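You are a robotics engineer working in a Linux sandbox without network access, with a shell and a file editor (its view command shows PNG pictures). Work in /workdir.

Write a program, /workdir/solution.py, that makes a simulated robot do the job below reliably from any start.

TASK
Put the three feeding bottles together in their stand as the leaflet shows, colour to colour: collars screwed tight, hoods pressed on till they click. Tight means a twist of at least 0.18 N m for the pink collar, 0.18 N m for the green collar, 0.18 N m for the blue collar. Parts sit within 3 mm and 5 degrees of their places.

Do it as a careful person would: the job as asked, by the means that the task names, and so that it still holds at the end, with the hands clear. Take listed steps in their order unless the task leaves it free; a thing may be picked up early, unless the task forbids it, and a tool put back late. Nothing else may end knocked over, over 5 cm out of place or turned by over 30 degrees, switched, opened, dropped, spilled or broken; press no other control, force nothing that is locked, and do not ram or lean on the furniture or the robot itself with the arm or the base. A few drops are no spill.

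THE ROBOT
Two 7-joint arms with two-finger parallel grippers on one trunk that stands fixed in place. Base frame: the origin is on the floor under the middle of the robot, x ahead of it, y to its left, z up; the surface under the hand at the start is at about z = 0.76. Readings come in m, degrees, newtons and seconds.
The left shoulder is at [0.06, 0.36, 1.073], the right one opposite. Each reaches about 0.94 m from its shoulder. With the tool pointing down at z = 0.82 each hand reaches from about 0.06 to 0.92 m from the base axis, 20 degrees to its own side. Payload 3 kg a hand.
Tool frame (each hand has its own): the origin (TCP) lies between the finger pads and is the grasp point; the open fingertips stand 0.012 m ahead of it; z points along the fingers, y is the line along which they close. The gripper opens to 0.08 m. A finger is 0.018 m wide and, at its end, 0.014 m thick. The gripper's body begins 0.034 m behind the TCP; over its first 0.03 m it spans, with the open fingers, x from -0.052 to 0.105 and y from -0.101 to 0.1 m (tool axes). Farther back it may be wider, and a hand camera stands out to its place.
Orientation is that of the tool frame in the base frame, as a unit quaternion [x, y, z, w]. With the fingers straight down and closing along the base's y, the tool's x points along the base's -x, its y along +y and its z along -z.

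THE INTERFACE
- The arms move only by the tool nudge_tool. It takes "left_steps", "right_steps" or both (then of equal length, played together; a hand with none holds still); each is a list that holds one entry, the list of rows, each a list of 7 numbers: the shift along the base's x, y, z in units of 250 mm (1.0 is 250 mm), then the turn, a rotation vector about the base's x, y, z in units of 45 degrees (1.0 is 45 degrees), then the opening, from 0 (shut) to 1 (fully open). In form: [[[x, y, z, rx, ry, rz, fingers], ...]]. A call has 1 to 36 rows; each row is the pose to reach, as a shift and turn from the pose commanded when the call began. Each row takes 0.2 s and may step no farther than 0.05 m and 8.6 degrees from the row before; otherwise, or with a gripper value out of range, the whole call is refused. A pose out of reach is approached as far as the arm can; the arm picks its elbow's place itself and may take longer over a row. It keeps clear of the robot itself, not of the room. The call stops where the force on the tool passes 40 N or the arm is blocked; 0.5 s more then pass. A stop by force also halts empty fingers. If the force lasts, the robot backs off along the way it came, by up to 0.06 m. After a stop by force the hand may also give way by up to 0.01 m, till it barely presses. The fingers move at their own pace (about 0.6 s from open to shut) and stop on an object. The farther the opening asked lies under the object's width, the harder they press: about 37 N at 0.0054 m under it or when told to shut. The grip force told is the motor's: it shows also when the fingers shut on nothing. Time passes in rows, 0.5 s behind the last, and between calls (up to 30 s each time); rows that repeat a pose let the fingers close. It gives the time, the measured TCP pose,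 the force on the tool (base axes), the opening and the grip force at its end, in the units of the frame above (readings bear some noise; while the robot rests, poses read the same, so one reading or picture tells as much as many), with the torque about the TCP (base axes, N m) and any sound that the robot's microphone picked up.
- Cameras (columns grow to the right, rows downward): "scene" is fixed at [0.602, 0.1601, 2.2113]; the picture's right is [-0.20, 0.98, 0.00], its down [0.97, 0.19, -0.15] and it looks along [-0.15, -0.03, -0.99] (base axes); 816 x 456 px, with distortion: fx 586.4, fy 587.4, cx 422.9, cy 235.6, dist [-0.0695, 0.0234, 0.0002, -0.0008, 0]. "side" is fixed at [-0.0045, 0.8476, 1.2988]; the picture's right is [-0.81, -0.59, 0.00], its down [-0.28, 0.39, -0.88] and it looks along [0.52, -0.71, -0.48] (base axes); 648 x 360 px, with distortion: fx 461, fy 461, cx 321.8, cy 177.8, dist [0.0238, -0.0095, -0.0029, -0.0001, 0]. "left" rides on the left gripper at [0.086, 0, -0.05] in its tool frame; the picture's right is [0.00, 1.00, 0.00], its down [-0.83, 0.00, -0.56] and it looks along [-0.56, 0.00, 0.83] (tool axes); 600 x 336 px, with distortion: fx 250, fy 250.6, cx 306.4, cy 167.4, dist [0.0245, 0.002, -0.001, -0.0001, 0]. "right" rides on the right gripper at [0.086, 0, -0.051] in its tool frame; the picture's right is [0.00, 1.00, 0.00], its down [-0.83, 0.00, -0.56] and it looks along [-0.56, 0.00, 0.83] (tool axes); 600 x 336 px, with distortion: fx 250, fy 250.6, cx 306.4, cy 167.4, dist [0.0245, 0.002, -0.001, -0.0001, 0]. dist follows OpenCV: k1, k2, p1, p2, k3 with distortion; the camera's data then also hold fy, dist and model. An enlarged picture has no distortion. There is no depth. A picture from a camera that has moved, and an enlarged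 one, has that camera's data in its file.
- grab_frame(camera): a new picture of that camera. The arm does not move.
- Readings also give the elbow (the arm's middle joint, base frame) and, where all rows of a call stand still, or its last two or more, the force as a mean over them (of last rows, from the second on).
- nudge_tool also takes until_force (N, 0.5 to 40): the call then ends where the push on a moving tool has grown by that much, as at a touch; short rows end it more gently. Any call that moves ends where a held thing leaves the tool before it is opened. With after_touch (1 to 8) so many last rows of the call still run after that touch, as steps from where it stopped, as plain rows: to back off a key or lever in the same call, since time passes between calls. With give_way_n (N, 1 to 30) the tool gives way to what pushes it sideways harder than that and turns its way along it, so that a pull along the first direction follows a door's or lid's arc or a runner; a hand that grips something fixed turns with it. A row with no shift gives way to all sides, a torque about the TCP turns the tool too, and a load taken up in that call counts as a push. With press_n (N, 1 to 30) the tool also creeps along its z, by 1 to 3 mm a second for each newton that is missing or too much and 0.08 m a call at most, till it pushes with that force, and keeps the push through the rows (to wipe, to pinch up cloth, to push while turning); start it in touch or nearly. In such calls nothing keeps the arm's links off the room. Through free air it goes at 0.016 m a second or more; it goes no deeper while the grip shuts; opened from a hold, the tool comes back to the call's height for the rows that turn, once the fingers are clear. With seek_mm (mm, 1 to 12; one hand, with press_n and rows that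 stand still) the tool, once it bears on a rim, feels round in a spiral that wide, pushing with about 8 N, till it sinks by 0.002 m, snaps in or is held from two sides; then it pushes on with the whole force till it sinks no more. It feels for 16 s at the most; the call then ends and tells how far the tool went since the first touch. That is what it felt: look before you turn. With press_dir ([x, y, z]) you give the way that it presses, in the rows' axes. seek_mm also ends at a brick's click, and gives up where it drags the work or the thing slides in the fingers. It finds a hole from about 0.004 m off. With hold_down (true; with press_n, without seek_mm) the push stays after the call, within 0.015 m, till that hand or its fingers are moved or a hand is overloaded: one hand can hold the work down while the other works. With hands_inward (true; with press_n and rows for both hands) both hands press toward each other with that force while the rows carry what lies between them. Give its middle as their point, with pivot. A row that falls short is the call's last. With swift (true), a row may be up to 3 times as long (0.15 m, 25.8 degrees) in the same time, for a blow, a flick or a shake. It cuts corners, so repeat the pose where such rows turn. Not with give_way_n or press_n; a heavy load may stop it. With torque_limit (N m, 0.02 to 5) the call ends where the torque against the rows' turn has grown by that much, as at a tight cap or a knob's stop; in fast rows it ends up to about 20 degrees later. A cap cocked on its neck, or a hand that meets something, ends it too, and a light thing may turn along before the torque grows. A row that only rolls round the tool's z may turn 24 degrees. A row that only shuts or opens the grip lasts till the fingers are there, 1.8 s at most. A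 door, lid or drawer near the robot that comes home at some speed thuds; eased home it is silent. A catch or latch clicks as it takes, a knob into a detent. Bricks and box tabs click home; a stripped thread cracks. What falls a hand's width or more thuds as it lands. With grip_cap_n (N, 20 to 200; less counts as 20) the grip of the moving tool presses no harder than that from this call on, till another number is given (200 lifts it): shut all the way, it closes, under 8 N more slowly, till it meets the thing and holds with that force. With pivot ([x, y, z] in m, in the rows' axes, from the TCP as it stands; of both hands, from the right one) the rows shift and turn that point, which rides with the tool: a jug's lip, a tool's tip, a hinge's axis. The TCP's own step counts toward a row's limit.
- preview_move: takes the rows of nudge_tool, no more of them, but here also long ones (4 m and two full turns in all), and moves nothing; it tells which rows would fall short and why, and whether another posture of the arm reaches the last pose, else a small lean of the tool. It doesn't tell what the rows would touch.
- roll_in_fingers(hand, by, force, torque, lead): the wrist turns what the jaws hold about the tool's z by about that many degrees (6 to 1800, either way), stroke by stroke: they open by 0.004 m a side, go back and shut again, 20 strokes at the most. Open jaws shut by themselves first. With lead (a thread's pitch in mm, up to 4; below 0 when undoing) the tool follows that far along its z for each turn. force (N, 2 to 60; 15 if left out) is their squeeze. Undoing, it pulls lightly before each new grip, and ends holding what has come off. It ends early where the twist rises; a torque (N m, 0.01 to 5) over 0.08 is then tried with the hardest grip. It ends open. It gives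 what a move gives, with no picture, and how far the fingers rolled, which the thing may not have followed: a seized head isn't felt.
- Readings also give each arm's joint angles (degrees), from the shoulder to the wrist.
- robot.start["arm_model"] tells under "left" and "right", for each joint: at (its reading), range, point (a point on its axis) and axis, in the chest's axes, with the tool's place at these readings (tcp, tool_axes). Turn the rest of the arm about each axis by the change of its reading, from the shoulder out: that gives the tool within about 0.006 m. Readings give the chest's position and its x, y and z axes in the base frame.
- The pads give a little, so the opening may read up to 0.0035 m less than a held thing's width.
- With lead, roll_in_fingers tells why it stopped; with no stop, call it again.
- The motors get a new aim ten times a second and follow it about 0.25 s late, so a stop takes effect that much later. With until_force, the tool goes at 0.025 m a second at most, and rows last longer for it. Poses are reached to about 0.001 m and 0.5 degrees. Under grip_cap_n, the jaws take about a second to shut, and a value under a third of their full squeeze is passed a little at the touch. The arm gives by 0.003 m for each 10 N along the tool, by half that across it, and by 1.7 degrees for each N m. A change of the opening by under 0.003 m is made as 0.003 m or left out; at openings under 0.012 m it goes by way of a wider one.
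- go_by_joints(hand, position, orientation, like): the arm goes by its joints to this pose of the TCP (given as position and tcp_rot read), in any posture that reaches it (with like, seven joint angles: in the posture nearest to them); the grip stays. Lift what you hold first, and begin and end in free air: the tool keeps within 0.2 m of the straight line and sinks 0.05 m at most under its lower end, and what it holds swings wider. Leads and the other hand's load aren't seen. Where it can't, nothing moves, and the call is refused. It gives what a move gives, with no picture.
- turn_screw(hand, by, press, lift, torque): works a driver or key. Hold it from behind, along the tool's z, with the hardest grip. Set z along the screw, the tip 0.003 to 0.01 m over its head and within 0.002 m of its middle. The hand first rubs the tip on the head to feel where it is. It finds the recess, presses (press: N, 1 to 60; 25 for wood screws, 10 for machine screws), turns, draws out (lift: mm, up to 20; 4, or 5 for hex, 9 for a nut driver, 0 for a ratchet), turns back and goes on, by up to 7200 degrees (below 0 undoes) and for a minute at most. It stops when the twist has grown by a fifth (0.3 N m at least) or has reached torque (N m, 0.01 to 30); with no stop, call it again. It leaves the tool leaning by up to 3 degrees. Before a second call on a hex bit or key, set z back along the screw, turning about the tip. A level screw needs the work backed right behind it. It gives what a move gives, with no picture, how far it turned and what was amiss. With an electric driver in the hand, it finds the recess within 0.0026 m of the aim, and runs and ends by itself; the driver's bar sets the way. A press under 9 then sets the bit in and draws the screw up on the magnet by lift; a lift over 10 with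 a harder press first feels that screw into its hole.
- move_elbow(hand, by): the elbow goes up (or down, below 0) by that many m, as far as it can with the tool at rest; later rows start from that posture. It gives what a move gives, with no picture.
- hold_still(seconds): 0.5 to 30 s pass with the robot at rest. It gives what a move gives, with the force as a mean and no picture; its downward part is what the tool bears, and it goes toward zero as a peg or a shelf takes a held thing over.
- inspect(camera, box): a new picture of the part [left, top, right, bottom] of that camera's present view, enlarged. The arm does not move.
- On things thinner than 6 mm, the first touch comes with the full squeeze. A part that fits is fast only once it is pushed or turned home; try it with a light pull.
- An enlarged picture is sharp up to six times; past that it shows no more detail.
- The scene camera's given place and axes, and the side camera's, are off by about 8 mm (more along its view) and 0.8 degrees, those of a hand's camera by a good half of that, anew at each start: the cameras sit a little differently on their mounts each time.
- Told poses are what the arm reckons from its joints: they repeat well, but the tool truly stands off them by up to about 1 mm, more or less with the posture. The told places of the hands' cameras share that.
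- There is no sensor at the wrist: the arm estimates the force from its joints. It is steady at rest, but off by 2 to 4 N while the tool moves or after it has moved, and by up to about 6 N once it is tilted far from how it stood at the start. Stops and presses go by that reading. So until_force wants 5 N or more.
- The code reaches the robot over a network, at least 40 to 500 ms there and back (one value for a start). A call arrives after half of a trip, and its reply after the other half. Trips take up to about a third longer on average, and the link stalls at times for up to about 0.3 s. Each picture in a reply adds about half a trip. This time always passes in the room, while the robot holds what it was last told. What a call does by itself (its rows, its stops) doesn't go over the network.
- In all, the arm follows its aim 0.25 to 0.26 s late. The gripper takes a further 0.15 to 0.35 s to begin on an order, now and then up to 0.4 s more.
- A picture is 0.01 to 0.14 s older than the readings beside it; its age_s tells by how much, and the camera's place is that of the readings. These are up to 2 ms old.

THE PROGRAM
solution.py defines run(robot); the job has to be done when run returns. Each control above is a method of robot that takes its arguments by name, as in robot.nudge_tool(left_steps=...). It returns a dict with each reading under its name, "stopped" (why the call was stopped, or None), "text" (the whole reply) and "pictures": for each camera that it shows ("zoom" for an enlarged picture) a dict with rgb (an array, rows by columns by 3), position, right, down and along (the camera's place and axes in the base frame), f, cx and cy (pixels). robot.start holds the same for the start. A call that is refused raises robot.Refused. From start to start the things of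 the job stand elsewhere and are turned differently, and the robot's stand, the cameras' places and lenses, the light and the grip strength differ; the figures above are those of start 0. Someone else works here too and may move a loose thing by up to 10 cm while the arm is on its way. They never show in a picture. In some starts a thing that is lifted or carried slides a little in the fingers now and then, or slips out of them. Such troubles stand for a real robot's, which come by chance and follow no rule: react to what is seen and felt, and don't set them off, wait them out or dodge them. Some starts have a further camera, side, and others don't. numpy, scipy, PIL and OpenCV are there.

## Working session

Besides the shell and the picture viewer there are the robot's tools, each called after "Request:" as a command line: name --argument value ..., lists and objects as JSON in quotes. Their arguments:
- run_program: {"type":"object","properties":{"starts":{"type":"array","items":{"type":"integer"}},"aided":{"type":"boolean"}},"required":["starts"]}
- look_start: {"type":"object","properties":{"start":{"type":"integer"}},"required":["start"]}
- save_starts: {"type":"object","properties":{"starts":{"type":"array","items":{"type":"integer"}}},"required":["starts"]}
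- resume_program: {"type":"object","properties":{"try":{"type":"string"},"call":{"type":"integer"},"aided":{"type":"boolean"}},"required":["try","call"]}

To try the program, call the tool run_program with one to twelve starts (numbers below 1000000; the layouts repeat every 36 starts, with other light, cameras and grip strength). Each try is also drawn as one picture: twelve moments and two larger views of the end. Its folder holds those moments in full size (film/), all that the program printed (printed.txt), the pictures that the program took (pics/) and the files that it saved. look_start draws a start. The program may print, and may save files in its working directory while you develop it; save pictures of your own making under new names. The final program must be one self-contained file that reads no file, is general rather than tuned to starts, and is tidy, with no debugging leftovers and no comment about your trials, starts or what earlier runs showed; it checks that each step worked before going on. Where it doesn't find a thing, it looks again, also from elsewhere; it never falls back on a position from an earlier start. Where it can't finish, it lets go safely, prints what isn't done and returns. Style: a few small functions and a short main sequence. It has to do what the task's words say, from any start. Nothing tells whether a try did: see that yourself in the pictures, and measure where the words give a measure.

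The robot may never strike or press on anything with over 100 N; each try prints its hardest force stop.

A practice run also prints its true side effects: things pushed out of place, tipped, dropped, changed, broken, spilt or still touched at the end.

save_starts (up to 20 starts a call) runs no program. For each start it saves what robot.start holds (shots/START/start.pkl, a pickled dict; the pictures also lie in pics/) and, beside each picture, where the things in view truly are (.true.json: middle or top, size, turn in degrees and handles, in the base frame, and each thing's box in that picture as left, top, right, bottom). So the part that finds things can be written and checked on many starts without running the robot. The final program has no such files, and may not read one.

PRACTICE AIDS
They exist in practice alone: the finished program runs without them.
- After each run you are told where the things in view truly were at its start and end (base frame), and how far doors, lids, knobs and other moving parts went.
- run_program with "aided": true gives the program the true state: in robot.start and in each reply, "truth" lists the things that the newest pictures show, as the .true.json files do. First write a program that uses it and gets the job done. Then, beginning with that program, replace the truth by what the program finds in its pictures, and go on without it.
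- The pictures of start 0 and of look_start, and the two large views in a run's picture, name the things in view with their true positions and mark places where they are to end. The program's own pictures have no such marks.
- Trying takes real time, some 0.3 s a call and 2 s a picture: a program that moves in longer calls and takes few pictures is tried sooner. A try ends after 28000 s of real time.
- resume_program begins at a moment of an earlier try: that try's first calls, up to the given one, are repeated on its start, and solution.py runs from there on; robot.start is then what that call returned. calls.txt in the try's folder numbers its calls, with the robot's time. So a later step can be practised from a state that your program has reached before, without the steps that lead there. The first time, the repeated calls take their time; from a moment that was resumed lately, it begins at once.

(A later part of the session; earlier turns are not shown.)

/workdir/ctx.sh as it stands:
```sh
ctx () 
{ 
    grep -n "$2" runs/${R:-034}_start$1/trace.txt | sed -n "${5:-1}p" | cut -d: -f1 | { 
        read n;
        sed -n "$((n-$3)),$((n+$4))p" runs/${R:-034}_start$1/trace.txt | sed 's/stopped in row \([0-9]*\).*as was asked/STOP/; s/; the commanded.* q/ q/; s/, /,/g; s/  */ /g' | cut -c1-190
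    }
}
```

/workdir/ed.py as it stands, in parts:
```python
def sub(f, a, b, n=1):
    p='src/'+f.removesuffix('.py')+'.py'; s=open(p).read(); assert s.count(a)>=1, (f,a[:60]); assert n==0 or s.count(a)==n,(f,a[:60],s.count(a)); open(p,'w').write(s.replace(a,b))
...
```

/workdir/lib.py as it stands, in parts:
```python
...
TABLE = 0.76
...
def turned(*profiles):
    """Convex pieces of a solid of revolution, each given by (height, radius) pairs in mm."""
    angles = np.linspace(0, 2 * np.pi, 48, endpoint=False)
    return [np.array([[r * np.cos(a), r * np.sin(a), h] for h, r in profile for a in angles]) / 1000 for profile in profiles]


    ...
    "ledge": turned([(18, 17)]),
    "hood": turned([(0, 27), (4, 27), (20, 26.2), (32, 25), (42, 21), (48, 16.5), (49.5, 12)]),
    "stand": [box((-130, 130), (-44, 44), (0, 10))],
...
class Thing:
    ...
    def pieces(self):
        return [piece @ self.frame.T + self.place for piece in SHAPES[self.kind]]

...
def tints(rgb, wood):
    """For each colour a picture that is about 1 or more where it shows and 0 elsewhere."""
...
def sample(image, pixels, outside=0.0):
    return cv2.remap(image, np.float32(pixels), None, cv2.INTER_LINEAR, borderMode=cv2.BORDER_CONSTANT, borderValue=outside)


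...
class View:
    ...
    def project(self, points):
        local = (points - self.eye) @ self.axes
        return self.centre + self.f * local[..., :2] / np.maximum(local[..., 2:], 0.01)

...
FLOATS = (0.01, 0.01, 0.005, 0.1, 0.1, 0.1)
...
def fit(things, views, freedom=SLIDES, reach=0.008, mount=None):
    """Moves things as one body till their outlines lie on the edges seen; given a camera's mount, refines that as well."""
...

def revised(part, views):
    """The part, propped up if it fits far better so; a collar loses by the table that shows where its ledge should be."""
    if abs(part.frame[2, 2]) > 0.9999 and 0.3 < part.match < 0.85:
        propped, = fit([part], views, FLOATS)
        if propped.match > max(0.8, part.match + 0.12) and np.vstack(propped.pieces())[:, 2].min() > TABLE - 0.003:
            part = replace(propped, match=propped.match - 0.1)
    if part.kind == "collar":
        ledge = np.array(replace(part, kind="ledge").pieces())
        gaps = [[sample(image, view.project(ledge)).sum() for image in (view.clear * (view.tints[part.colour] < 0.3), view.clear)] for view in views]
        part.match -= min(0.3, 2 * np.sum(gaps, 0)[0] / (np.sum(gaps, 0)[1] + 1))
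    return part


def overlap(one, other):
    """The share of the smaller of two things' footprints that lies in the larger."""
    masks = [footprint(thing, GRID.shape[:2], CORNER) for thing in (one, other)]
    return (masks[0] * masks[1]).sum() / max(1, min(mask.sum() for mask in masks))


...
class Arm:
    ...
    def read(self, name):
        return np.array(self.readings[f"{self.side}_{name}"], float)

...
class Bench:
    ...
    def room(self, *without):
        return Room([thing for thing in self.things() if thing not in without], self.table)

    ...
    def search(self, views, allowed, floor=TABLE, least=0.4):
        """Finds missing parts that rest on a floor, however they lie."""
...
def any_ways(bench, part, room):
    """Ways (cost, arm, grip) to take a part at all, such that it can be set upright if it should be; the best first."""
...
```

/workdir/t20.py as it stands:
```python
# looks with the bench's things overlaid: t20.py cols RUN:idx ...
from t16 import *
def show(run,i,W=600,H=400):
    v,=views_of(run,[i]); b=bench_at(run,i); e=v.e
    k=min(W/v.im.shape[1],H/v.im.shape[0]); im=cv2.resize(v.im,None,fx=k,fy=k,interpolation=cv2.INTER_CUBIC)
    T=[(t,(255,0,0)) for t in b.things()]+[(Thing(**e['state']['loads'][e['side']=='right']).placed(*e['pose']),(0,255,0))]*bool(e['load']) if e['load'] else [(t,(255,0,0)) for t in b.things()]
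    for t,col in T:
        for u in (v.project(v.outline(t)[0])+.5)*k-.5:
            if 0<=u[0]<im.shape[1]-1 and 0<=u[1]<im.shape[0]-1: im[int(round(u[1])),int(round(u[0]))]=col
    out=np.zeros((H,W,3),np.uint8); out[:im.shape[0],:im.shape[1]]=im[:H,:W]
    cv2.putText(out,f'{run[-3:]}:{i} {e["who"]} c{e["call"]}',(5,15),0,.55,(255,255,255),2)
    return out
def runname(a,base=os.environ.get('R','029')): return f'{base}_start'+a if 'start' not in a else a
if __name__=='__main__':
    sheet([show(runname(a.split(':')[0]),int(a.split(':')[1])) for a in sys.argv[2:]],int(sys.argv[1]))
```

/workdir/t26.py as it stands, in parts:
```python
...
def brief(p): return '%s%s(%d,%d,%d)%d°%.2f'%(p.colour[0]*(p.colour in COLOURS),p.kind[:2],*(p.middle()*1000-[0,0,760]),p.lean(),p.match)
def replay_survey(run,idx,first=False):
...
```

```bash
cd /workdir && . ./ctx.sh; export R=036; ctx 1015 "the part slipped" 8 1 | cut -c1-200; ctx 1014 "pink hood does not sit" 16 1| cut -c1-170; sed -n '800,812p' runs/036_start1019/calls.txt
```

```text
 516 839.3 l order [0.5225,0.1146,0.9071] F [-0.3,0.4,-0.4] Tz -0.01 w 0.0661 q [16,10,12,132,-3,37,40]
 517 841.4 l order [0.5229,0.1149,0.9072] F [0.1,0.5,-0.7] Tz -0.06 w 0.0462 q [16,10,12,132,-3,37,40]
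 518 844.4 l order {'press_n': 20,'torque_limit': 1.0} [0.5251,0.1141,0.9028] F [-3.4,1.2,20.2] Tz -0.11 0.01 w 0.0456 q [-4,13,31,132,-11,37,-119]
 519 845.3 l order [0.5232,0.1145,0.9054] F [0.6,0.2,-0.3] Tz -0.16 w 0.0456 q [-4,12,32,132,-11,38,-120]
 520 846.7 l order [0.5232,0.1145,0.9055] F [0.2,0.7,-0.4] Tz -0.16 w 0.0655 q [-4,12,32,132,-11,38,-120]
 521 849.1 l order [0.523,0.115,0.9071] F [-0.5,0.7,-0.5] Tz -0.1 w 0.0655 q [15,10,13,132,-4,38,40]
 522 850.1 l order [0.5232,0.1151,0.9062] F [0.3,0.2,-0.4] Tz -0.12 w 0.0655 q [15,11,13,132,-4,37,40]
 523 852.0 l order [0.5243,0.1162,0.9105] F [-0.3,-0.2,-0.4] Tz -0.21 w 0.0179 stopped in row 2 (left hand): the held thing left the tool q [15,10,13,132,-4,38,40]
 523 852.0 !! the part slipped out of the fingers
 523 852.0 == recover
1007 1752.5 look 208 right confirm
1008 1752.5 look 209 right line_up
1008 1752.5 fit note_top nipple moved [-2.2,-1.4,0.0] turned 0.0 match 0.86 [0.6042,0.2711,0.9096]
1008 1752.5 fit check_load pink hood moved [0.0,0.9,1.9] turned 0.0 match 0.97 [0.0,0.0009,0.0267]
1009 1754.2 r order [0.6038,0.2698,0.9614] F [0.2,0.6,2.9] Tz 0.14 w 0.0526 q [50,55,0,53,-6,58,22]
1009 1754.2 == lower right
1010 1757.3 r order [0.6038,0.27,0.913] F [0.5,-0.4,7.7] Tz 0.27 w 0.0526 q [50,58,0,56,-6,52,23]
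1010 1757.3 == snap right pink ring
1011 1760.1 r order {'press_n': 24,'torque_limit': 2} [0.6063,0.2723,0.9125] F [-2.6,-3.6,23.9] Tz 0.22 0.0 w 0.0526 heard: snap q [50,59,0,55,-6,52,23]
1012 1761.2 r order [0.6063,0.2719,0.9126] F [1.2,0.7,5.4] Tz 0.23 w 0.0526 q [50,59,0,54,-6,52,23]
1013 1762.6 r order [0.606,0.2704,0.9095] F [0.4,1.3,1.4] Tz 0.17 w 0.0706 q [50,59,0,54,-6,53,23]
1014 1764.3 r order [0.6065,0.2705,0.9895] F [-0.3,-1.5,1.8] Tz 0.11 w 0.0706 q [50,55,0,50,-6,62,22]
1014 1764.3 == verify right pink
1015 1765.7 r order [0.5373,0.2322,1.0148] F [3.1,-0.2,2.2] Tz 0.14 w 0.0706 q [49,44,3,61,-2,74,22]
1016 1765.7 look 210 right verify
1016 1765.7 fit verify pink hood moved [-7.2,-4.4,0.0] turned 0.0 match 0.57 [0.5992,0.2682,0.9098]
1016 1765.7 !! the pink hood does not sit right over the pink ring
1016 1765.7 == recover
800 1455.4 s inspect
801 1455.7 s inspect
802 1457.1 s nudge_tool
803 1460.3 s nudge_tool
804 1463.2 s nudge_tool
805 1464.3 s nudge_tool
806 1465.8 s nudge_tool
807 1467.4 s nudge_tool
808 1468.8 s go_by_joints
809 1469.0 s inspect
810 1471.6 s go_by_joints
811 1474.5 s go_by_joints
812 1474.7 s inspect
```

```bash
cd /workdir && cat > t42.py <<'E'
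import glob,re,numpy as np
for f in sorted(glob.glob('runs/0[23][0-9]_start*/trace.txt')):
    if int(f[5:8])<27 or int(f[5:8]) in (31,32,33,35): continue
    L=open(f).read().split('\n')
    for i,l in enumerate(L):
        if '!!' in l and 'slipped out' in l and 'the part' not in l:
            j=max(k for k in range(i) if '== pick' in L[k]); k0=next((k for k in range(j,i) if re.search(r' w 0\.0',L[k]) and 'jaws' in L[k]),j)
            t=lambda s: float(s.split()[1]); P=lambda s: re.search(r'(\[[^\]]*\]) F',s)
            moves=[m for m in L[j:i] if P(m)]; step=[m for m in L[j:i] if '== ' in m][-1].split('==')[1].split()[0]
            w=[float(re.search(r' w (\S+)',m)[1]) for m in moves]; g=next((n for n in range(1,len(w)) if w[n]<w[n-1]-.004 and eval(P(moves[n])[1])[2]<.9),0)
            print(f[5:8],f.split('start')[1].split('/')[0],l.split('the ')[1].split(' slipped')[0],step,'held %.1f s'%(t(l)-t(moves[g])),'moves',len(moves)-1-g,'from',np.round(eval(P(moves[g])[1]),2),'prev',np.round(eval(P(moves[-2])[1]),2),'at',np.round(eval(P(moves[-1])[1]),2))
E
python3 t42.py
```

```text
029 38 tube pick held 1.1 s moves 1 from [0.66 0.16 0.78] prev [0.66 0.16 0.78] at [0.66 0.16 0.83]
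029 40 teat recover held 116.3 s moves 41 from [ 0.6  -0.13  0.78] prev [0.49 0.21 1.12] at [ 0.49 -0.17  1.2 ]
029 41 blue bottle line_up held 192.3 s moves 63 from [0.33 0.19 0.87] prev [0.6  0.   1.17] at [0.51 0.06 1.07]
029 41 green bottle line_up held 145.8 s moves 48 from [0.43 0.15 0.89] prev [0.6  0.   1.17] at [0.44 0.15 0.98]
029 42 tube lay_down held 11.9 s moves 2 from [0.64 0.57 0.78] prev [0.64 0.57 0.98] at [0.62 0.52 0.99]
029 42 teat line_up held 6.0 s moves 2 from [ 0.43 -0.14  0.78] prev [ 0.43 -0.14  0.98] at [ 0.47 -0.09  0.99]
029 44 blue bottle pick held 2.5 s moves 1 from [0.49 0.26 0.87] prev [0.49 0.26 0.87] at [0.49 0.27 1.07]
029 45 pink bottle recover held 114.6 s moves 40 from [0.36 0.35 0.88] prev [0.52 0.09 1.07] at [0.39 0.48 1.17]
030 52 tube pick held 2.2 s moves 1 from [ 0.5  -0.29  0.79] prev [ 0.5  -0.29  0.79] at [ 0.5  -0.29  0.95]
030 52 tube lay_down held 23.2 s moves 7 from [0.38 0.41 0.78] prev [0.38 0.41 0.94] at [0.38 0.41 0.94]
030 52 green collar line_up held 5.0 s moves 2 from [ 0.28 -0.04  0.79] prev [ 0.28 -0.04  0.98] at [0.36 0.06 1.02]
030 59 green bottle pick held 1.7 s moves 1 from [0.29 0.36 0.87] prev [0.29 0.36 0.87] at [0.29 0.36 0.97]
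034 62 green collar line_up held 17.7 s moves 9 from [ 0.6  -0.26  0.78] prev [0.58 0.15 0.93] at [0.58 0.15 0.99]
034 62 pink collar line_up held 8.1 s moves 5 from [ 0.57 -0.03  0.78] prev [ 0.58 -0.    0.85] at [ 0.58 -0.    0.93]
034 64 green bottle line_up held 4.1 s moves 2 from [0.64 0.34 0.87] prev [0.64 0.34 0.9 ] at [0.66 0.26 0.9 ]
034 65 tube lay_down held 10.4 s moves 2 from [0.51 0.33 0.78] prev [0.51 0.33 0.81] at [0.47 0.34 0.81]
034 65 blue collar line_up held 6.7 s moves 5 from [0.4  0.05 0.78] prev [0.44 0.04 0.86] at [0.44 0.04 0.93]
034 65 pink collar line_up held 4.1 s moves 2 from [ 0.39 -0.11  0.78] prev [ 0.39 -0.11  0.81] at [0.39 0.04 0.82]
036 1009 green bottle pick held 1.2 s moves 1 from [0.69 0.49 0.87] prev [0.69 0.49 0.87] at [0.69 0.49 0.9 ]
036 1009 tube lay_down held 14.5 s moves 6 from [0.43 0.55 0.79] prev [0.43 0.34 0.93] at [0.43 0.32 0.88]
036 1009 teat line_up held 4.3 s moves 2 from [0.39 0.05 0.78] prev [0.39 0.05 0.81] at [0.45 0.15 0.81]
036 1010 green hood line_up held 4.5 s moves 2 from [ 0.5  -0.33  0.78] prev [ 0.5  -0.33  0.81] at [ 0.57 -0.27  0.81]
036 1012 green collar lay_down held 50.9 s moves 21 from [ 0.74 -0.14  0.78] prev [ 0.36 -0.02  1.17] at [ 0.39 -0.12  1.18]
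036 1013 tube line_up held 7.1 s moves 3 from [0.32 0.52 0.78] prev [0.32 0.52 0.85] at [0.47 0.42 0.85]
```

```bash
cd /workdir && grep -n "!!\|DROP" runs/036_start1013/trace.txt | cut -c1-110 | head -32; for s in 1013 1009; do grep "look.*\(overview\)\|!!" runs/036_start$s/trace.txt | awk '/!!/{print; n=0} /look/{if(n++==0)printf "   look %s\n",$4}' | head -24; done
```

```text
148:  80  158.9 DROP green bottle [0.3956, 0.1681, 0.8463] lean 0
149:  80  158.9 !! DROP green bottle
308: 155  291.6 !! the tube does not stay put in the fingers
314: 158  311.0 !! something on the table has moved
444: 194  390.8 !! the tube is not seen where it was
579: 236  478.4 !! the tube does not stay put in the fingers
585: 239  491.2 !! something on the table has moved
765: 314  647.7 DROP tube [0.4743, 0.1046, 0.9807] lean 81
766: 314  647.7 !! DROP tube
987: 341  702.4 !! the tube is not seen where it was
1230: 383  787.1 !! the tube does not sit right over the green ring
1525: 438  900.5 !! the tube slipped out of the fingers
1698: 541 1085.0 DROP teat [0.4019, 0.2012, 0.8521] lean 0
1699: 541 1085.0 !! DROP teat
1798: 593 1176.6 DROP blue collar [0.4925, 0.0059, 0.9148] lean 0
1799: 593 1176.6 !! DROP blue collar
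1845: 606 1198.9 !! no hand can get at the blue collar
1978: 666 1321.8 !! something on the table has moved
2583: 714 1451.0 !! the blue bottle does not go home
2590: 718 1457.5 !! something on the table has moved
2743: 774 1563.4 DROP pink collar [0.423, -0.0203, 0.8403] lean 0
2744: 774 1563.4 !! DROP pink collar
2838: 789 1592.3 !! something on the table has moved
2943: 857 1721.8 !! the fingers get no hold on the blue collar
3049: 895 1791.2 !! the fingers get no hold on the blue collar
3105: 942 1877.0 !! the fingers get no hold on the blue collar
3221: 989 1963.3 !! the fingers get no hold on the blue collar
3277:1036 2045.7 !! the fingers get no hold on the blue collar
3333:1083 2133.4 !! the fingers get no hold on the blue collar
3570:1289 2546.8 DROP pink hood [0.5805, -0.0035, 0.8163] lean 1
3571:1289 2546.8 !! DROP pink hood
   look 0
  80  158.9 !! DROP green bottle
   look 22
 155  291.6 !! the tube does not stay put in the fingers
 158  311.0 !! something on the table has moved
   look 43
 194  390.8 !! the tube is not seen where it was
   look 56
 236  478.4 !! the tube does not stay put in the fingers
 239  491.2 !! something on the table has moved
   look 71
 314  647.7 !! DROP tube
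   look 91
 341  702.4 !! the tube is not seen where it was
   look 102
 383  787.1 !! the tube does not sit right over the green ring
   look 116
 438  900.5 !! the tube slipped out of the fingers
   look 134
 541 1085.0 !! DROP teat
   look 157
 593 1176.6 !! DROP blue collar
   look 169
 606 1198.9 !! no hand can get at the blue collar
   look 0
  55   99.7 !! the green bottle slipped out of the fingers
   look 18
  86  152.6 !! DROP green bottle
   look 27
 199  353.8 !! DROP tube
   look 55
 225  408.1 !! the tube slipped out of the fingers
   look 63
 272  494.7 !! no hand can get at the tube
   look 78
 285  522.3 !! no hand can get at the tube
   look 83
 304  563.9 !! no hand can get at the tube
   look 92
 324  607.3 !! no hand can get at the tube
   look 101
 344  651.8 !! no hand can get at the tube
   look 110
 364  695.8 !! no hand can get at the tube
   look 119
 418  796.0 !! the teat slipped out of the fingers
   look 135
 461  860.2 !! the blue collar is not seen where it was
```

```bash
cd /workdir && . ./ctx.sh; export R=036; sed -n '1845,2590p' runs/036_start1013/trace.txt | grep "==\|!!\|look.*\(pick\|lay_down\|line_up\|confirm\)\|note_perched\|fit pick" | cut -c1-130 | head -50; R=036 python3 t20.py 3 1013:174 1013:177 1013:34 1009:78 1009:80 1009:82
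```

```text
 606 1198.9 !! no hand can get at the blue collar
 606 1198.9 == recover
 625 1241.2 == add collar blue
 625 1241.2 == pick right blue collar cost 1.6 open 0.066
 627 1249.1 look 183 right confirm
 630 1253.7 look 184 right pick
 630 1253.7    fit pick blue collar moved [1.0, 5.1, 0.0] turned 0.0 match 0.54 [0.694, -0.1448, 0.7697]
 630 1253.7    fit pick blue collar moved [-4.2, -4.1, 0.0] turned 0.0 match 0.50 [0.6898, -0.1489, 0.7697]
 634 1261.6 == line_up right blue
 644 1279.0 look 185 right confirm
 645 1279.0 look 186 right line_up
 646 1281.5 == lower right
 649 1288.6 == add collar green
 649 1288.6 == pick right green collar cost 1.5 open 0.066
 651 1292.5 look 187 right confirm
 654 1297.7 look 188 right pick
 654 1297.7    fit pick green collar moved [-0.2, 1.6, 0.0] turned 0.0 match 1.00 [0.4943, -0.2854, 0.7697]
 654 1297.7    fit pick green collar moved [0.0, 0.1, 0.0] turned 0.0 match 1.00 [0.4943, -0.2852, 0.7697]
 658 1305.9 == line_up right green
 666 1321.8 look 189 right confirm
 666 1321.8 !! something on the table has moved
 666 1321.8 == recover
 668 1325.8 == lay_down right
 670 1337.7 look 190 right confirm
 675 1345.4 look 191 right lay_down
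 698 1393.7 == add bottle blue
 698 1393.7 == pick right blue bottle cost 0.1 open 0.062
 700 1414.7 look 201 right confirm
 703 1419.5 look 202 right pick
 703 1419.5    fit pick blue bottle moved [-4.3, -2.1, 18.3] turned 4.2 match 0.60 [0.4785, 0.0597, 0.8732]
 703 1419.5    fit pick blue bottle moved [-0.1, -0.2, 0.0] turned 0.4 match 0.55 [0.4784, 0.0595, 0.8732]
 707 1427.8 == line_up right blue
 709 1429.5 look 203 right confirm
 710 1429.5 look 204 right line_up
 711 1432.1 == lower right
 714 1451.0 !! the blue bottle does not go home
 714 1451.0 == recover
 716 1454.5 == lay_down right
 718 1457.5 look 206 right confirm
 718 1457.5 !! something on the table has moved
```

View /workdir/v/a.png

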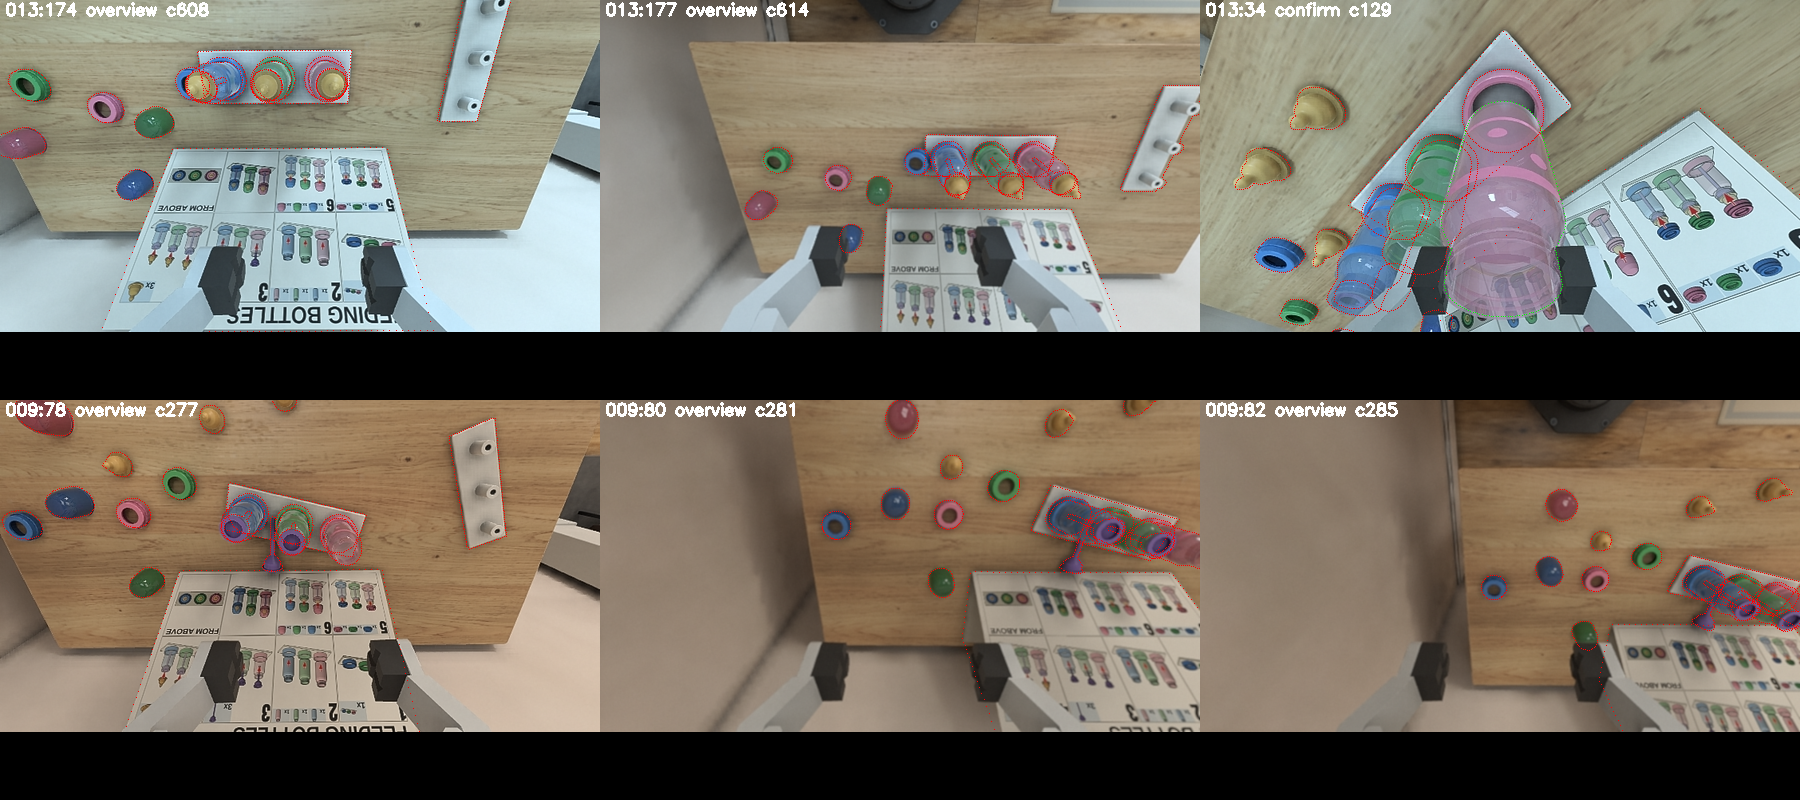

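```bash
cd /workdir && cat t16.py t26.py; sed -n '1800,1900p' runs/036_start1013/trace.txt | grep -v " order \|seen_top" | cut -c1-130
```

```text
# surveys of a run: match of stack landmarks (present) and of absent ones; note_parts
from replay import *
import replay
def views_of(run, idx):
    d='runs/'+run; L=pickle.load(open(d+'/log.pkl','rb')); fs=sorted(glob.glob(d+'/pics/*zoom.png'), key=lambda f:int(os.path.basename(f).split('_')[0])); V=[]
    for i in idx:
        e=L['log'][i]; k=e['side']=='right'; c=pic.load(fs[i]); p,R=e['pose']
        v=View(c,e['state']['woods'][k],L['mounts'][k]).hiding([x@R.T+p for x in hand_shape(e['width'])[:2]+(Thing(**e['load']).pieces() if e['load'] else [])]); v.im=c['rgb']; v.e=e; V.append(v)
    return V
def surveys(run):
    L=pickle.load(open('runs/'+run+'/log.pkl','rb')); o=[i for i,e in enumerate(L['log']) if e['who']=='overview']
    return [o[k:k+5] for k in range(0,len(o),5)]
if __name__=='__main__':
  run=sys.argv[1]
  for k in map(int,sys.argv[2:]):
    idx=surveys(run)[k]; V=views_of(run,idx); b=bench_at(run,idx[-1]+(k==0)*7); t0=time.time()
    for a in b.arms: a.load=None
    b.note_furniture(V); print('survey',k,idx[0],[r.place[:2].round(4).tolist() for r in b.rings()], round(b.rings()[0].match,2))
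    for c,st in b.stacks.items():
        print(' ',c,len(st)-1,'top %.2f'%fit([landmark_of(st)],V)[0].match, end='; ')
        while st[1:] and fit([landmark_of(st)],V)[0].match<.2: st.pop()
        if len(st)<6:
            kind=KINDS[len(st)-1]; nxt=Thing(kind,{"tube": "purple", "teat": "amber"}.get(kind, c),np.append(st[0].place[:2],TABLE+HANDLING[kind].seat),np.eye(3))
            print('absent',kind,'%.2f'%fit([landmark_of(st+[nxt])],V)[0].match,'perched %.2f'%fit([replace(nxt,kind='flange' if kind=='tube' else kind,place=nxt.place+.005*UP)],V,FLOATS,.015)[0].match)
    b.note_parts(V); b.note_perched(V)
    print('  ',[(str(p),p.middle().round(3).tolist(),round(p.lean()),round(p.match,2)) for p in b.loose], dict(b.missing()), [b.stage(c) for c in COLOURS], round(time.time()-t0,1))
# replay all surveys of runs with the present code
from t16 import *
def groups(L):
    out=[]
    for i,e in enumerate(L):
        if e['who']=='overview':
            if out and (out[-1][-1]==i-1 or len(out)==1 and len(out[0])==5 and all(x['who']=='calibrate' for x in L[5:i])) and len(out[-1])<9 and not (len(out[-1])==5 and abs(e['pose'][0][0]-.52)<.01): out[-1].append(i)
            else: out.append([i])
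    return [g for g in out if len(g)>=5]
def brief(p): return '%s%s(%d,%d,%d)%d°%.2f'%(p.colour[0]*(p.colour in COLOURS),p.kind[:2],*(p.middle()*1000-[0,0,760]),p.lean(),p.match)
def replay_survey(run,idx,first=False):
    V=views_of(run,idx); b=bench_at(run,idx[0] if not first else 11); t0=time.time()
    before=[len(s)-1 for s in b.stacks.values()]; b.note_furniture(V[:5]); tops=[]
    for st in b.stacks.values():
        if st[1:]: t=seen_top(st,V[:5]); tops.append('%.2f/%.0f'%(t.match,1000*np.linalg.norm((t.middle()-st[0].place)[:2])))
        else: tops.append('abs%.2f'%seen_top(st+[seated('bottle',st)],V).match)
    b.note_stacks(V[:5]); b.note_parts(V)
    if b.missing(): b.note_perched(V)
    odd=[brief(p) for p in b.loose if p.match<.6 or p.kind!='tube' and p.lean()>20 or np.vstack(p.pieces())[:,2].min()>TABLE+.005]
    print(run[-2:],idx[0],len(idx),before,[len(s)-1 for s in b.stacks.values()],*tops,{c:round(t.lean()) for c,t in b.leaning.items()} or '',*odd,list(b.missing()) or '','%.0fs'%(time.time()-t0),flush=True)
    return b,V
if __name__=='__main__':
  for a in sys.argv[1:]:
    s,_,ks=a.partition(':'); run=os.environ.get('R','029')+'_start'+s; G=groups(pickle.load(open(f'runs/{run}/log.pkl','rb'))['log'])
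    for k in eval(ks+',') if ks else range(len(G)):
        if k<len(G): replay_survey(run,G[k],k==0)
 593 1176.6 == recover
 598 1186.2 look 169 left overview
 600 1189.7 look 170 left overview
 602 1192.9 look 171 right overview
 604 1196.1 look 172 right overview
 606 1198.9 look 173 right overview
 606 1198.9    fit revised pink collar moved [0.2, -0.1, 0.3] turned 7.9 match 0.67 [0.6, -0.3408, 0.7699]
 606 1198.9    fit revised pink collar moved [0.1, -0.1, 0.2] turned 7.8 match 0.67 [0.6, -0.3408, 0.7699]
 606 1198.9    fit revised pink collar moved [0.2, 0.1, 0.1] turned 7.8 match 0.65 [0.6001, -0.3408, 0.7697]
 606 1198.9    fit revised pink collar moved [0.2, -0.1, -0.0] turned 7.9 match 0.65 [0.6002, -0.3408, 0.7696]
 606 1198.9    fit revised pink collar moved [2.8, 0.3, -5.5] turned 11.3 match 0.97 [0.5356, -0.1661, 0.7641]
 606 1198.9    fit revised pink collar moved [2.4, -2.0, -4.6] turned 3.6 match 0.68 [0.5995, -0.3411, 0.7651]
 606 1198.9    fit revised pink collar moved [2.4, -2.0, -4.7] turned 4.2 match 0.69 [0.5996, -0.3412, 0.765]
 606 1198.9    fit revised pink collar moved [2.5, -2.0, -4.7] turned 4.3 match 0.68 [0.5996, -0.3413, 0.765]
 606 1198.9    fit revised pink collar moved [2.2, -1.6, -4.3] turned 4.3 match 0.69 [0.5995, -0.3411, 0.7653]
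 606 1198.9    fit revised green collar moved [-0.2, 0.2, 0.3] turned 4.1 match 0.65 [0.5614, -0.0771, 0.77]
 606 1198.9    fit revised green collar moved [-0.2, 0.2, 0.2] turned 4.1 match 0.65 [0.5614, -0.077, 0.7699]
 606 1198.9    fit revised green collar moved [-0.2, 0.2, 0.2] turned 3.9 match 0.65 [0.5614, -0.077, 0.7698]
 606 1198.9    fit revised green collar moved [-0.2, 0.2, 0.3] turned 4.0 match 0.64 [0.5614, -0.077, 0.7699]
 606 1198.9    fit revised green collar moved [2.0, -0.7, -5.0] turned 6.6 match 0.97 [0.4945, -0.2869, 0.7646]
 606 1198.9    fit revised green collar moved [2.3, 1.5, -7.4] turned 2.5 match 0.72 [0.5618, -0.0773, 0.7622]
 606 1198.9    fit revised green collar moved [2.2, 1.5, -7.4] turned 2.7 match 0.73 [0.5618, -0.0772, 0.7623]
 606 1198.9    fit revised green collar moved [2.1, 1.3, -7.3] turned 2.2 match 0.72 [0.5618, -0.0774, 0.7624]
 606 1198.9    fit revised green collar moved [1.9, 1.1, -7.4] turned 2.6 match 0.72 [0.5618, -0.0773, 0.7623]
 606 1198.9    fit revised blue collar moved [-1.2, 0.8, 3.9] turned 11.5 match 0.66 [0.6913, -0.1493, 0.7736]
 606 1198.9    fit revised blue collar moved [-1.2, 0.8, 3.9] turned 11.4 match 0.66 [0.6913, -0.1493, 0.7736]
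 606 1198.9    fit revised blue collar moved [-11.7, 16.2, 9.3] turned 16.8 match 0.57 [0.6912, -0.1492, 0.7789]
 606 1198.9    fit revised blue collar moved [1.3, -1.1, -1.8] turned 4.2 match 0.69 [0.6914, -0.15, 0.7679]
 606 1198.9    fit revised blue collar moved [4.2, 2.2, -1.1] turned 8.5 match 0.68 [0.6915, -0.15, 0.7686]
 606 1198.9    fit revised pink hood moved [-3.8, -0.5, -3.0] turned 15.5 match 0.83 [0.5308, -0.1665, 0.7818]
 606 1198.9    fit revised green hood moved [-2.6, 0.5, -1.2] turned 10.0 match 0.75 [0.4915, -0.2858, 0.7835]
 606 1198.9    fit revised blue hood moved [-2.1, 1.4, -0.1] turned 10.8 match 0.85 [0.4924, 0.01, 0.7846]
 606 1198.9    fit revised blue hood moved [1.9, -5.1, -1.3] turned 1.2 match 0.91 [0.6923, -0.1502, 0.7834]
 606 1198.9 == add collar blue
 606 1198.9 !! no hand can get at the blue collar
 606 1198.9 == recover
 608 1209.8 look 174 left overview
 610 1212.6 look 175 left overview
 612 1215.8 look 176 right overview
 614 1218.9 look 177 right overview
 616 1222.4 look 178 right overview
 616 1222.4    fit revised pink collar moved [0.0, 0.3, 0.6] turned 8.7 match 0.66 [0.6001, -0.3403, 0.7702]
 616 1222.4    fit revised pink collar moved [0.1, 0.2, 0.3] turned 8.2 match 0.66 [0.6002, -0.3403, 0.77]
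 616 1222.4    fit revised pink collar moved [-0.1, 0.1, 0.5] turned 7.5 match 0.66 [0.6, -0.3404, 0.7701]
 616 1222.4    fit revised pink collar moved [0.0, 0.6, 0.5] turned 8.3 match 0.67 [0.6001, -0.3403, 0.7702]
 616 1222.4    fit revised pink collar moved [3.0, 0.4, -5.7] turned 11.7 match 0.98 [0.5358, -0.166, 0.7639]
 616 1222.4    fit revised pink collar moved [1.9, -1.4, -4.5] turned 1.4 match 0.68 [0.5993, -0.3404, 0.7652]
 616 1222.4    fit revised pink collar moved [1.9, -1.4, -4.4] turned 1.6 match 0.68 [0.5992, -0.3404, 0.7652]
 616 1222.4    fit revised pink collar moved [1.9, -1.5, -4.1] turned 3.4 match 0.67 [0.5993, -0.3406, 0.7655]
 616 1222.4    fit revised pink collar moved [1.9, -1.6, -3.9] turned 5.0 match 0.67 [0.5994, -0.3409, 0.7658]
 616 1222.4    fit revised green collar moved [-0.2, 0.1, 0.1] turned 5.8 match 0.66 [0.5617, -0.0769, 0.7698]
 616 1222.4    fit revised green collar moved [-0.2, 0.2, 0.3] turned 5.8 match 0.68 [0.5617, -0.0769, 0.77]
 616 1222.4    fit revised green collar moved [-0.2, 0.2, 0.1] turned 5.7 match 0.66 [0.5618, -0.0769, 0.7698]
 616 1222.4    fit revised green collar moved [-0.2, 0.2, -0.1] turned 5.8 match 0.66 [0.5618, -0.077, 0.7696]
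 616 1222.4    fit revised green collar moved [2.2, -0.8, -5.2] turned 8.0 match 0.96 [0.4948, -0.2869, 0.7644]
 616 1222.4    fit revised green collar moved [2.6, 1.8, -7.6] turned 3.3 match 0.73 [0.5623, -0.0772, 0.7621]
 616 1222.4    fit revised green collar moved [2.6, 1.8, -7.5] turned 3.4 match 0.73 [0.5623, -0.0771, 0.7621]
 616 1222.4    fit revised green collar moved [2.5, 1.8, -7.6] turned 3.9 match 0.73 [0.5624, -0.0771, 0.762]
 616 1222.4    fit revised green collar moved [2.1, 1.4, -7.5] turned 3.6 match 0.73 [0.5623, -0.0772, 0.7621]
 616 1222.4    fit revised blue collar moved [-0.8, 0.9, 3.4] turned 11.5 match 0.67 [0.6918, -0.1493, 0.773]
 616 1222.4    fit revised blue collar moved [-0.9, 0.8, 3.4] turned 11.5 match 0.66 [0.6918, -0.1493, 0.773]
 616 1222.4    fit revised blue collar moved [-11.1, 15.3, 7.2] turned 18.4 match 0.61 [0.6916, -0.1493, 0.7768]
 616 1222.4    fit revised blue collar moved [2.1, -1.5, -2.6] turned 6.8 match 0.68 [0.6922, -0.1503, 0.767]
 616 1222.4    fit revised blue collar moved [3.2, 1.0, -1.9] turned 9.5 match 0.67 [0.692, -0.1504, 0.7678]
 616 1222.4    fit revised pink hood moved [-4.0, -0.8, -4.0] turned 17.4 match 0.85 [0.5308, -0.1667, 0.7808]
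 616 1222.4    fit revised green hood moved [-2.7, 0.3, -2.0] turned 11.5 match 0.78 [0.4914, -0.2858, 0.7828]
 616 1222.4    fit revised blue hood moved [0.8, -1.5, -2.0] turned 1.7 match 0.89 [0.6928, -0.1505, 0.7827]
 616 1222.4    fit revised blue hood moved [-2.3, 1.6, 0.3] turned 13.3 match 0.85 [0.4922, 0.0106, 0.785]
 616 1222.4    fit revised blue hood moved [2.8, -6.5, -2.0] turned 1.8 match 0.90 [0.6928, -0.1505, 0.7827]
 618 1229.7 look 179 left overview
 620 1232.7 look 180 left overview
 623 1238.2 look 181 right overview
 625 1241.2 look 182 right overview
 625 1241.2    fit revised pink collar moved [-1.3, -0.1, 3.4] turned 9.6 match 0.65 [0.5988, -0.3396, 0.7731]
 625 1241.2    fit revised pink collar moved [-0.9, 1.1, 3.4] turned 9.5 match 0.66 [0.5989, -0.3396, 0.773]
 625 1241.2    fit revised pink collar moved [-1.2, 1.6, 3.5] turned 9.9 match 0.65 [0.5987, -0.3395, 0.7731]
 625 1241.2    fit revised pink collar moved [0.3, -2.4, -2.2] turned 5.9 match 0.68 [0.599, -0.3402, 0.7675]
```

```bash
cd /workdir && python3 - <<'E'
from ed import sub, between
sub('b_shapes.py','''    "hood": turned(''','''    "core": turned([(8, 7), (18, 7), (28, 7)]),
    "hood": turned(''')
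sub('d_find.py','''"""The part, propped up if it fits far better so; a collar loses by the table that shows where its ledge should be."""''','''"""The part, propped up if it fits far better so; it loses by the table that shows in a collar's ledge or a hood's core."""''')
sub('d_find.py','''    if part.kind == "collar":
        ledge = np.array(replace(part, kind="ledge").pieces())
        gaps = [[sample(image, view.project(ledge)).sum()''','''    if inner := {"collar": "ledge", "hood": "core"}.get(part.kind):
        points = np.array(replace(part, kind=inner).pieces())
        gaps = [[sample(image, view.project(points)).sum()''')
E
./build.sh lib.py; cat > t43.py <<'E'
from t26 import *
import lib
_rev=lib.revised; C=[]
def rev(p,v):
    m=p.match; r=_rev(p,v); C.append((r,m)); return r
lib.revised=rev
run='036_start'+sys.argv[1]; idx=list(range(int(sys.argv[2]),int(sys.argv[3])+1))
b,V=replay_survey(run,idx)
for r,m in sorted(C,key=lambda c:-c[0].match):
    if r.match>.35 and r.colour==sys.argv[4]: print(brief(r),'%.2f'%m,end='; ')
print(); print([brief(p) for p in b.loose])
E
python3 t43.py 1013 174 182 blue;  python3 t43.py 1013 169 173 blue
```

```text
13 174 9 [3, 3, 3] [3, 3, 3] 0.93/0 0.93/1 0.99/1   5s
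bco(493,4,16)8°0.90 0.75; bho(691,-149,24)0°0.75 0.83; bho(691,-149,24)0°0.75 0.83; bho(691,-149,24)0°0.75 0.83; bho(691,-149,24)0°0.74 0.82; bco(493,4,9)179°0.69 0.99; bho(687,-149,27)82°0.63 0.63; bho(687,-149,27)81°0.62 0.62; bho(493,5,12)106°0.61 0.91; bho(689,-150,25)82°0.59 0.59; bco(692,-149,9)0°0.48 0.59; bho(491,15,14)104°0.48 0.78; bco(692,-149,9)0°0.48 0.59; bco(692,-149,9)0°0.47 0.59; bho(683,-148,20)86°0.46 0.49; bho(688,-150,15)99°0.44 0.55; bco(690,-148,9)179°0.43 0.66; bco(690,-148,9)180°0.41 0.65; bho(493,7,24)0°0.41 0.71; bho(689,-149,12)98°0.39 0.58; bho(692,-144,16)95°0.36 0.43; 
['pco(535,-165,9)0°1.00', 'gho(561,-77,24)0°1.00', 'pho(599,-340,24)0°0.94', 'gco(494,-286,9)0°0.94', 'bco(493,4,16)8°0.90', 'bho(691,-149,24)0°0.75']
13 169 5 [3, 3, 3] [3, 3, 3] 0.92/0 0.93/1 0.96/1  bco(493,5,9)179°0.68  3s
bho(691,-149,24)0°0.87 0.87; bho(691,-149,24)0°0.87 0.87; bho(692,-150,23)1°0.81 0.45; bco(493,5,9)179°0.68 0.98; bco(495,8,9)0°0.66 0.85; bco(692,-150,9)0°0.62 0.62; bco(692,-150,9)0°0.62 0.62; bco(690,-148,9)180°0.52 0.65; bho(494,8,24)0°0.46 0.76; 
['pco(535,-165,9)0°1.00', 'gho(561,-77,24)0°1.00', 'pho(599,-340,24)0°0.97', 'gco(494,-286,9)0°0.95', 'bho(691,-149,24)0°0.87', 'bco(493,5,9)179°0.68']
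```

```bash
cd /workdir && python3 - <<'E'
from ed import sub, between
s=open('src/d_find.py').read()
a=s.index('def revised'); b=s.index('def overlap')
s=s[:a]+'''def judged(part, views):
    """The part, with its match lowered by the table that shows in a collar's ledge or a hood's core."""
    if part.kind not in ("collar", "hood"):
        return part
    points = np.array(replace(part, kind="ledge" if part.kind == "collar" else "core").pieces())
    bare, seen = np.sum([[sample(image, view.project(points)).sum() for image in (view.clear * (view.tints[part.colour] < 0.3), view.clear)]
                         for view in views], 0)
    return replace(part, match=part.match - min(0.3, 2 * bare / (seen + 1)))


def revised(part, views):
    """The part as judged, and propped up if it fits far better so."""
    part = judged(part, views)
    if abs(part.frame[2, 2]) > 0.9999 and 0.3 < part.match < 0.85:
        propped = judged(*fit([part], views, FLOATS), views)
        if propped.match > max(0.8, part.match + 0.12) and np.vstack(propped.pieces())[:, 2].min() > TABLE - 0.003:
            return replace(propped, match=propped.match - 0.1)
    return part


'''+s[b:]
open('src/d_find.py','w').write(s)
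E
./build.sh lib.py; cat >> t43.py <<'E'
for p in b.loose:
    if p.colour==sys.argv[4] and p.kind==sys.argv[5]: print(brief(p),[(round(c,1),a.side,g.place.round(3),g.frame[:,2].round(2)) for c,a,g in any_ways(b,p,b.room(p))[:4]])
E
python3 t43.py 1013 174 182 blue collar;  python3 t43.py 1013 169 173 blue collar; python3 t43.py 1009 78 82 purple tube
```

```text
13 174 9 [3, 3, 3] [3, 3, 3] 0.93/0 0.93/1 0.99/1   5s
bco(493,4,16)8°0.90 0.75; bho(691,-149,24)0°0.75 0.83; bho(691,-149,24)0°0.75 0.83; bho(691,-149,24)0°0.75 0.83; bho(691,-149,24)0°0.74 0.82; bco(493,4,9)179°0.69 0.99; bho(687,-149,27)82°0.63 0.63; bho(687,-149,27)81°0.62 0.62; bho(493,5,12)106°0.61 0.91; bho(689,-150,25)82°0.59 0.59; bco(692,-149,9)0°0.48 0.59; bho(491,15,14)104°0.48 0.78; bco(692,-149,9)0°0.48 0.59; bco(692,-149,9)0°0.47 0.59; bho(683,-148,20)86°0.46 0.49; bho(688,-150,15)99°0.44 0.55; bco(690,-148,9)179°0.43 0.66; bco(690,-148,9)180°0.41 0.65; bho(493,7,24)0°0.41 0.71; bho(689,-149,12)98°0.39 0.58; bho(692,-144,16)95°0.36 0.43; 
['pco(535,-165,9)0°1.00', 'gho(561,-77,24)0°1.00', 'pho(599,-340,24)0°0.94', 'gco(494,-286,9)0°0.94', 'bco(493,4,16)8°0.90', 'bho(691,-149,24)0°0.75']
bco(493,4,16)8°0.90 [(np.float64(3.0), 'left', array([0.494, 0.004, 0.784]), array([-0.04,  0.15, -0.99])), (np.float64(3.1), 'right', array([0.494, 0.004, 0.784]), array([-0.04,  0.15, -0.99])), (np.float64(3.2), 'left', array([0.495, 0.003, 0.785]), array([-0.23,  0.32, -0.92])), (np.float64(3.4), 'right', array([0.495, 0.003, 0.785]), array([-0.23,  0.32, -0.92]))]
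13 169 5 [3, 3, 3] [3, 3, 3] 0.92/0 0.93/1 0.96/1   4s
bco(493,4,16)4°0.90 0.85; bho(691,-149,24)0°0.87 0.87; bho(691,-149,24)0°0.87 0.87; bho(692,-150,23)1°0.81 0.45; bco(493,5,9)179°0.68 0.98; bco(692,-150,9)0°0.62 0.62; bco(692,-150,9)0°0.62 0.62; bco(690,-148,9)180°0.52 0.65; bho(494,8,24)0°0.46 0.76; 
['pco(535,-165,9)0°1.00', 'gho(561,-77,24)0°1.00', 'pho(599,-340,24)0°0.97', 'gco(494,-286,9)0°0.95', 'bco(493,4,16)4°0.90', 'bho(691,-149,24)0°0.87']
bco(493,4,16)4°0.90 []
09 78 5 [2, 2, 1] [2, 2, 1] 0.87/2 0.88/1 0.91/2   5s
tu(602,139,17)88°0.97 0.97; tu(619,169,8)75°0.49 0.49; tu(668,170,18)85°0.42 0.42; 
['gho(688,-126,24)0°1.00', 'gco(492,-23,9)0°1.00', 'pco(545,-120,9)0°0.99', 'bco(567,-338,9)0°0.97', 'tu(602,139,17)88°0.97', 'pho(386,-210,24)0°0.93', 'te(459,-121,22)0°0.92', 'bho(523,-222,24)0°0.84', 'te(390,49,22)0°0.83', 'te(359,169,22)0°0.74']
tu(602,139,17)88°0.97 []
```

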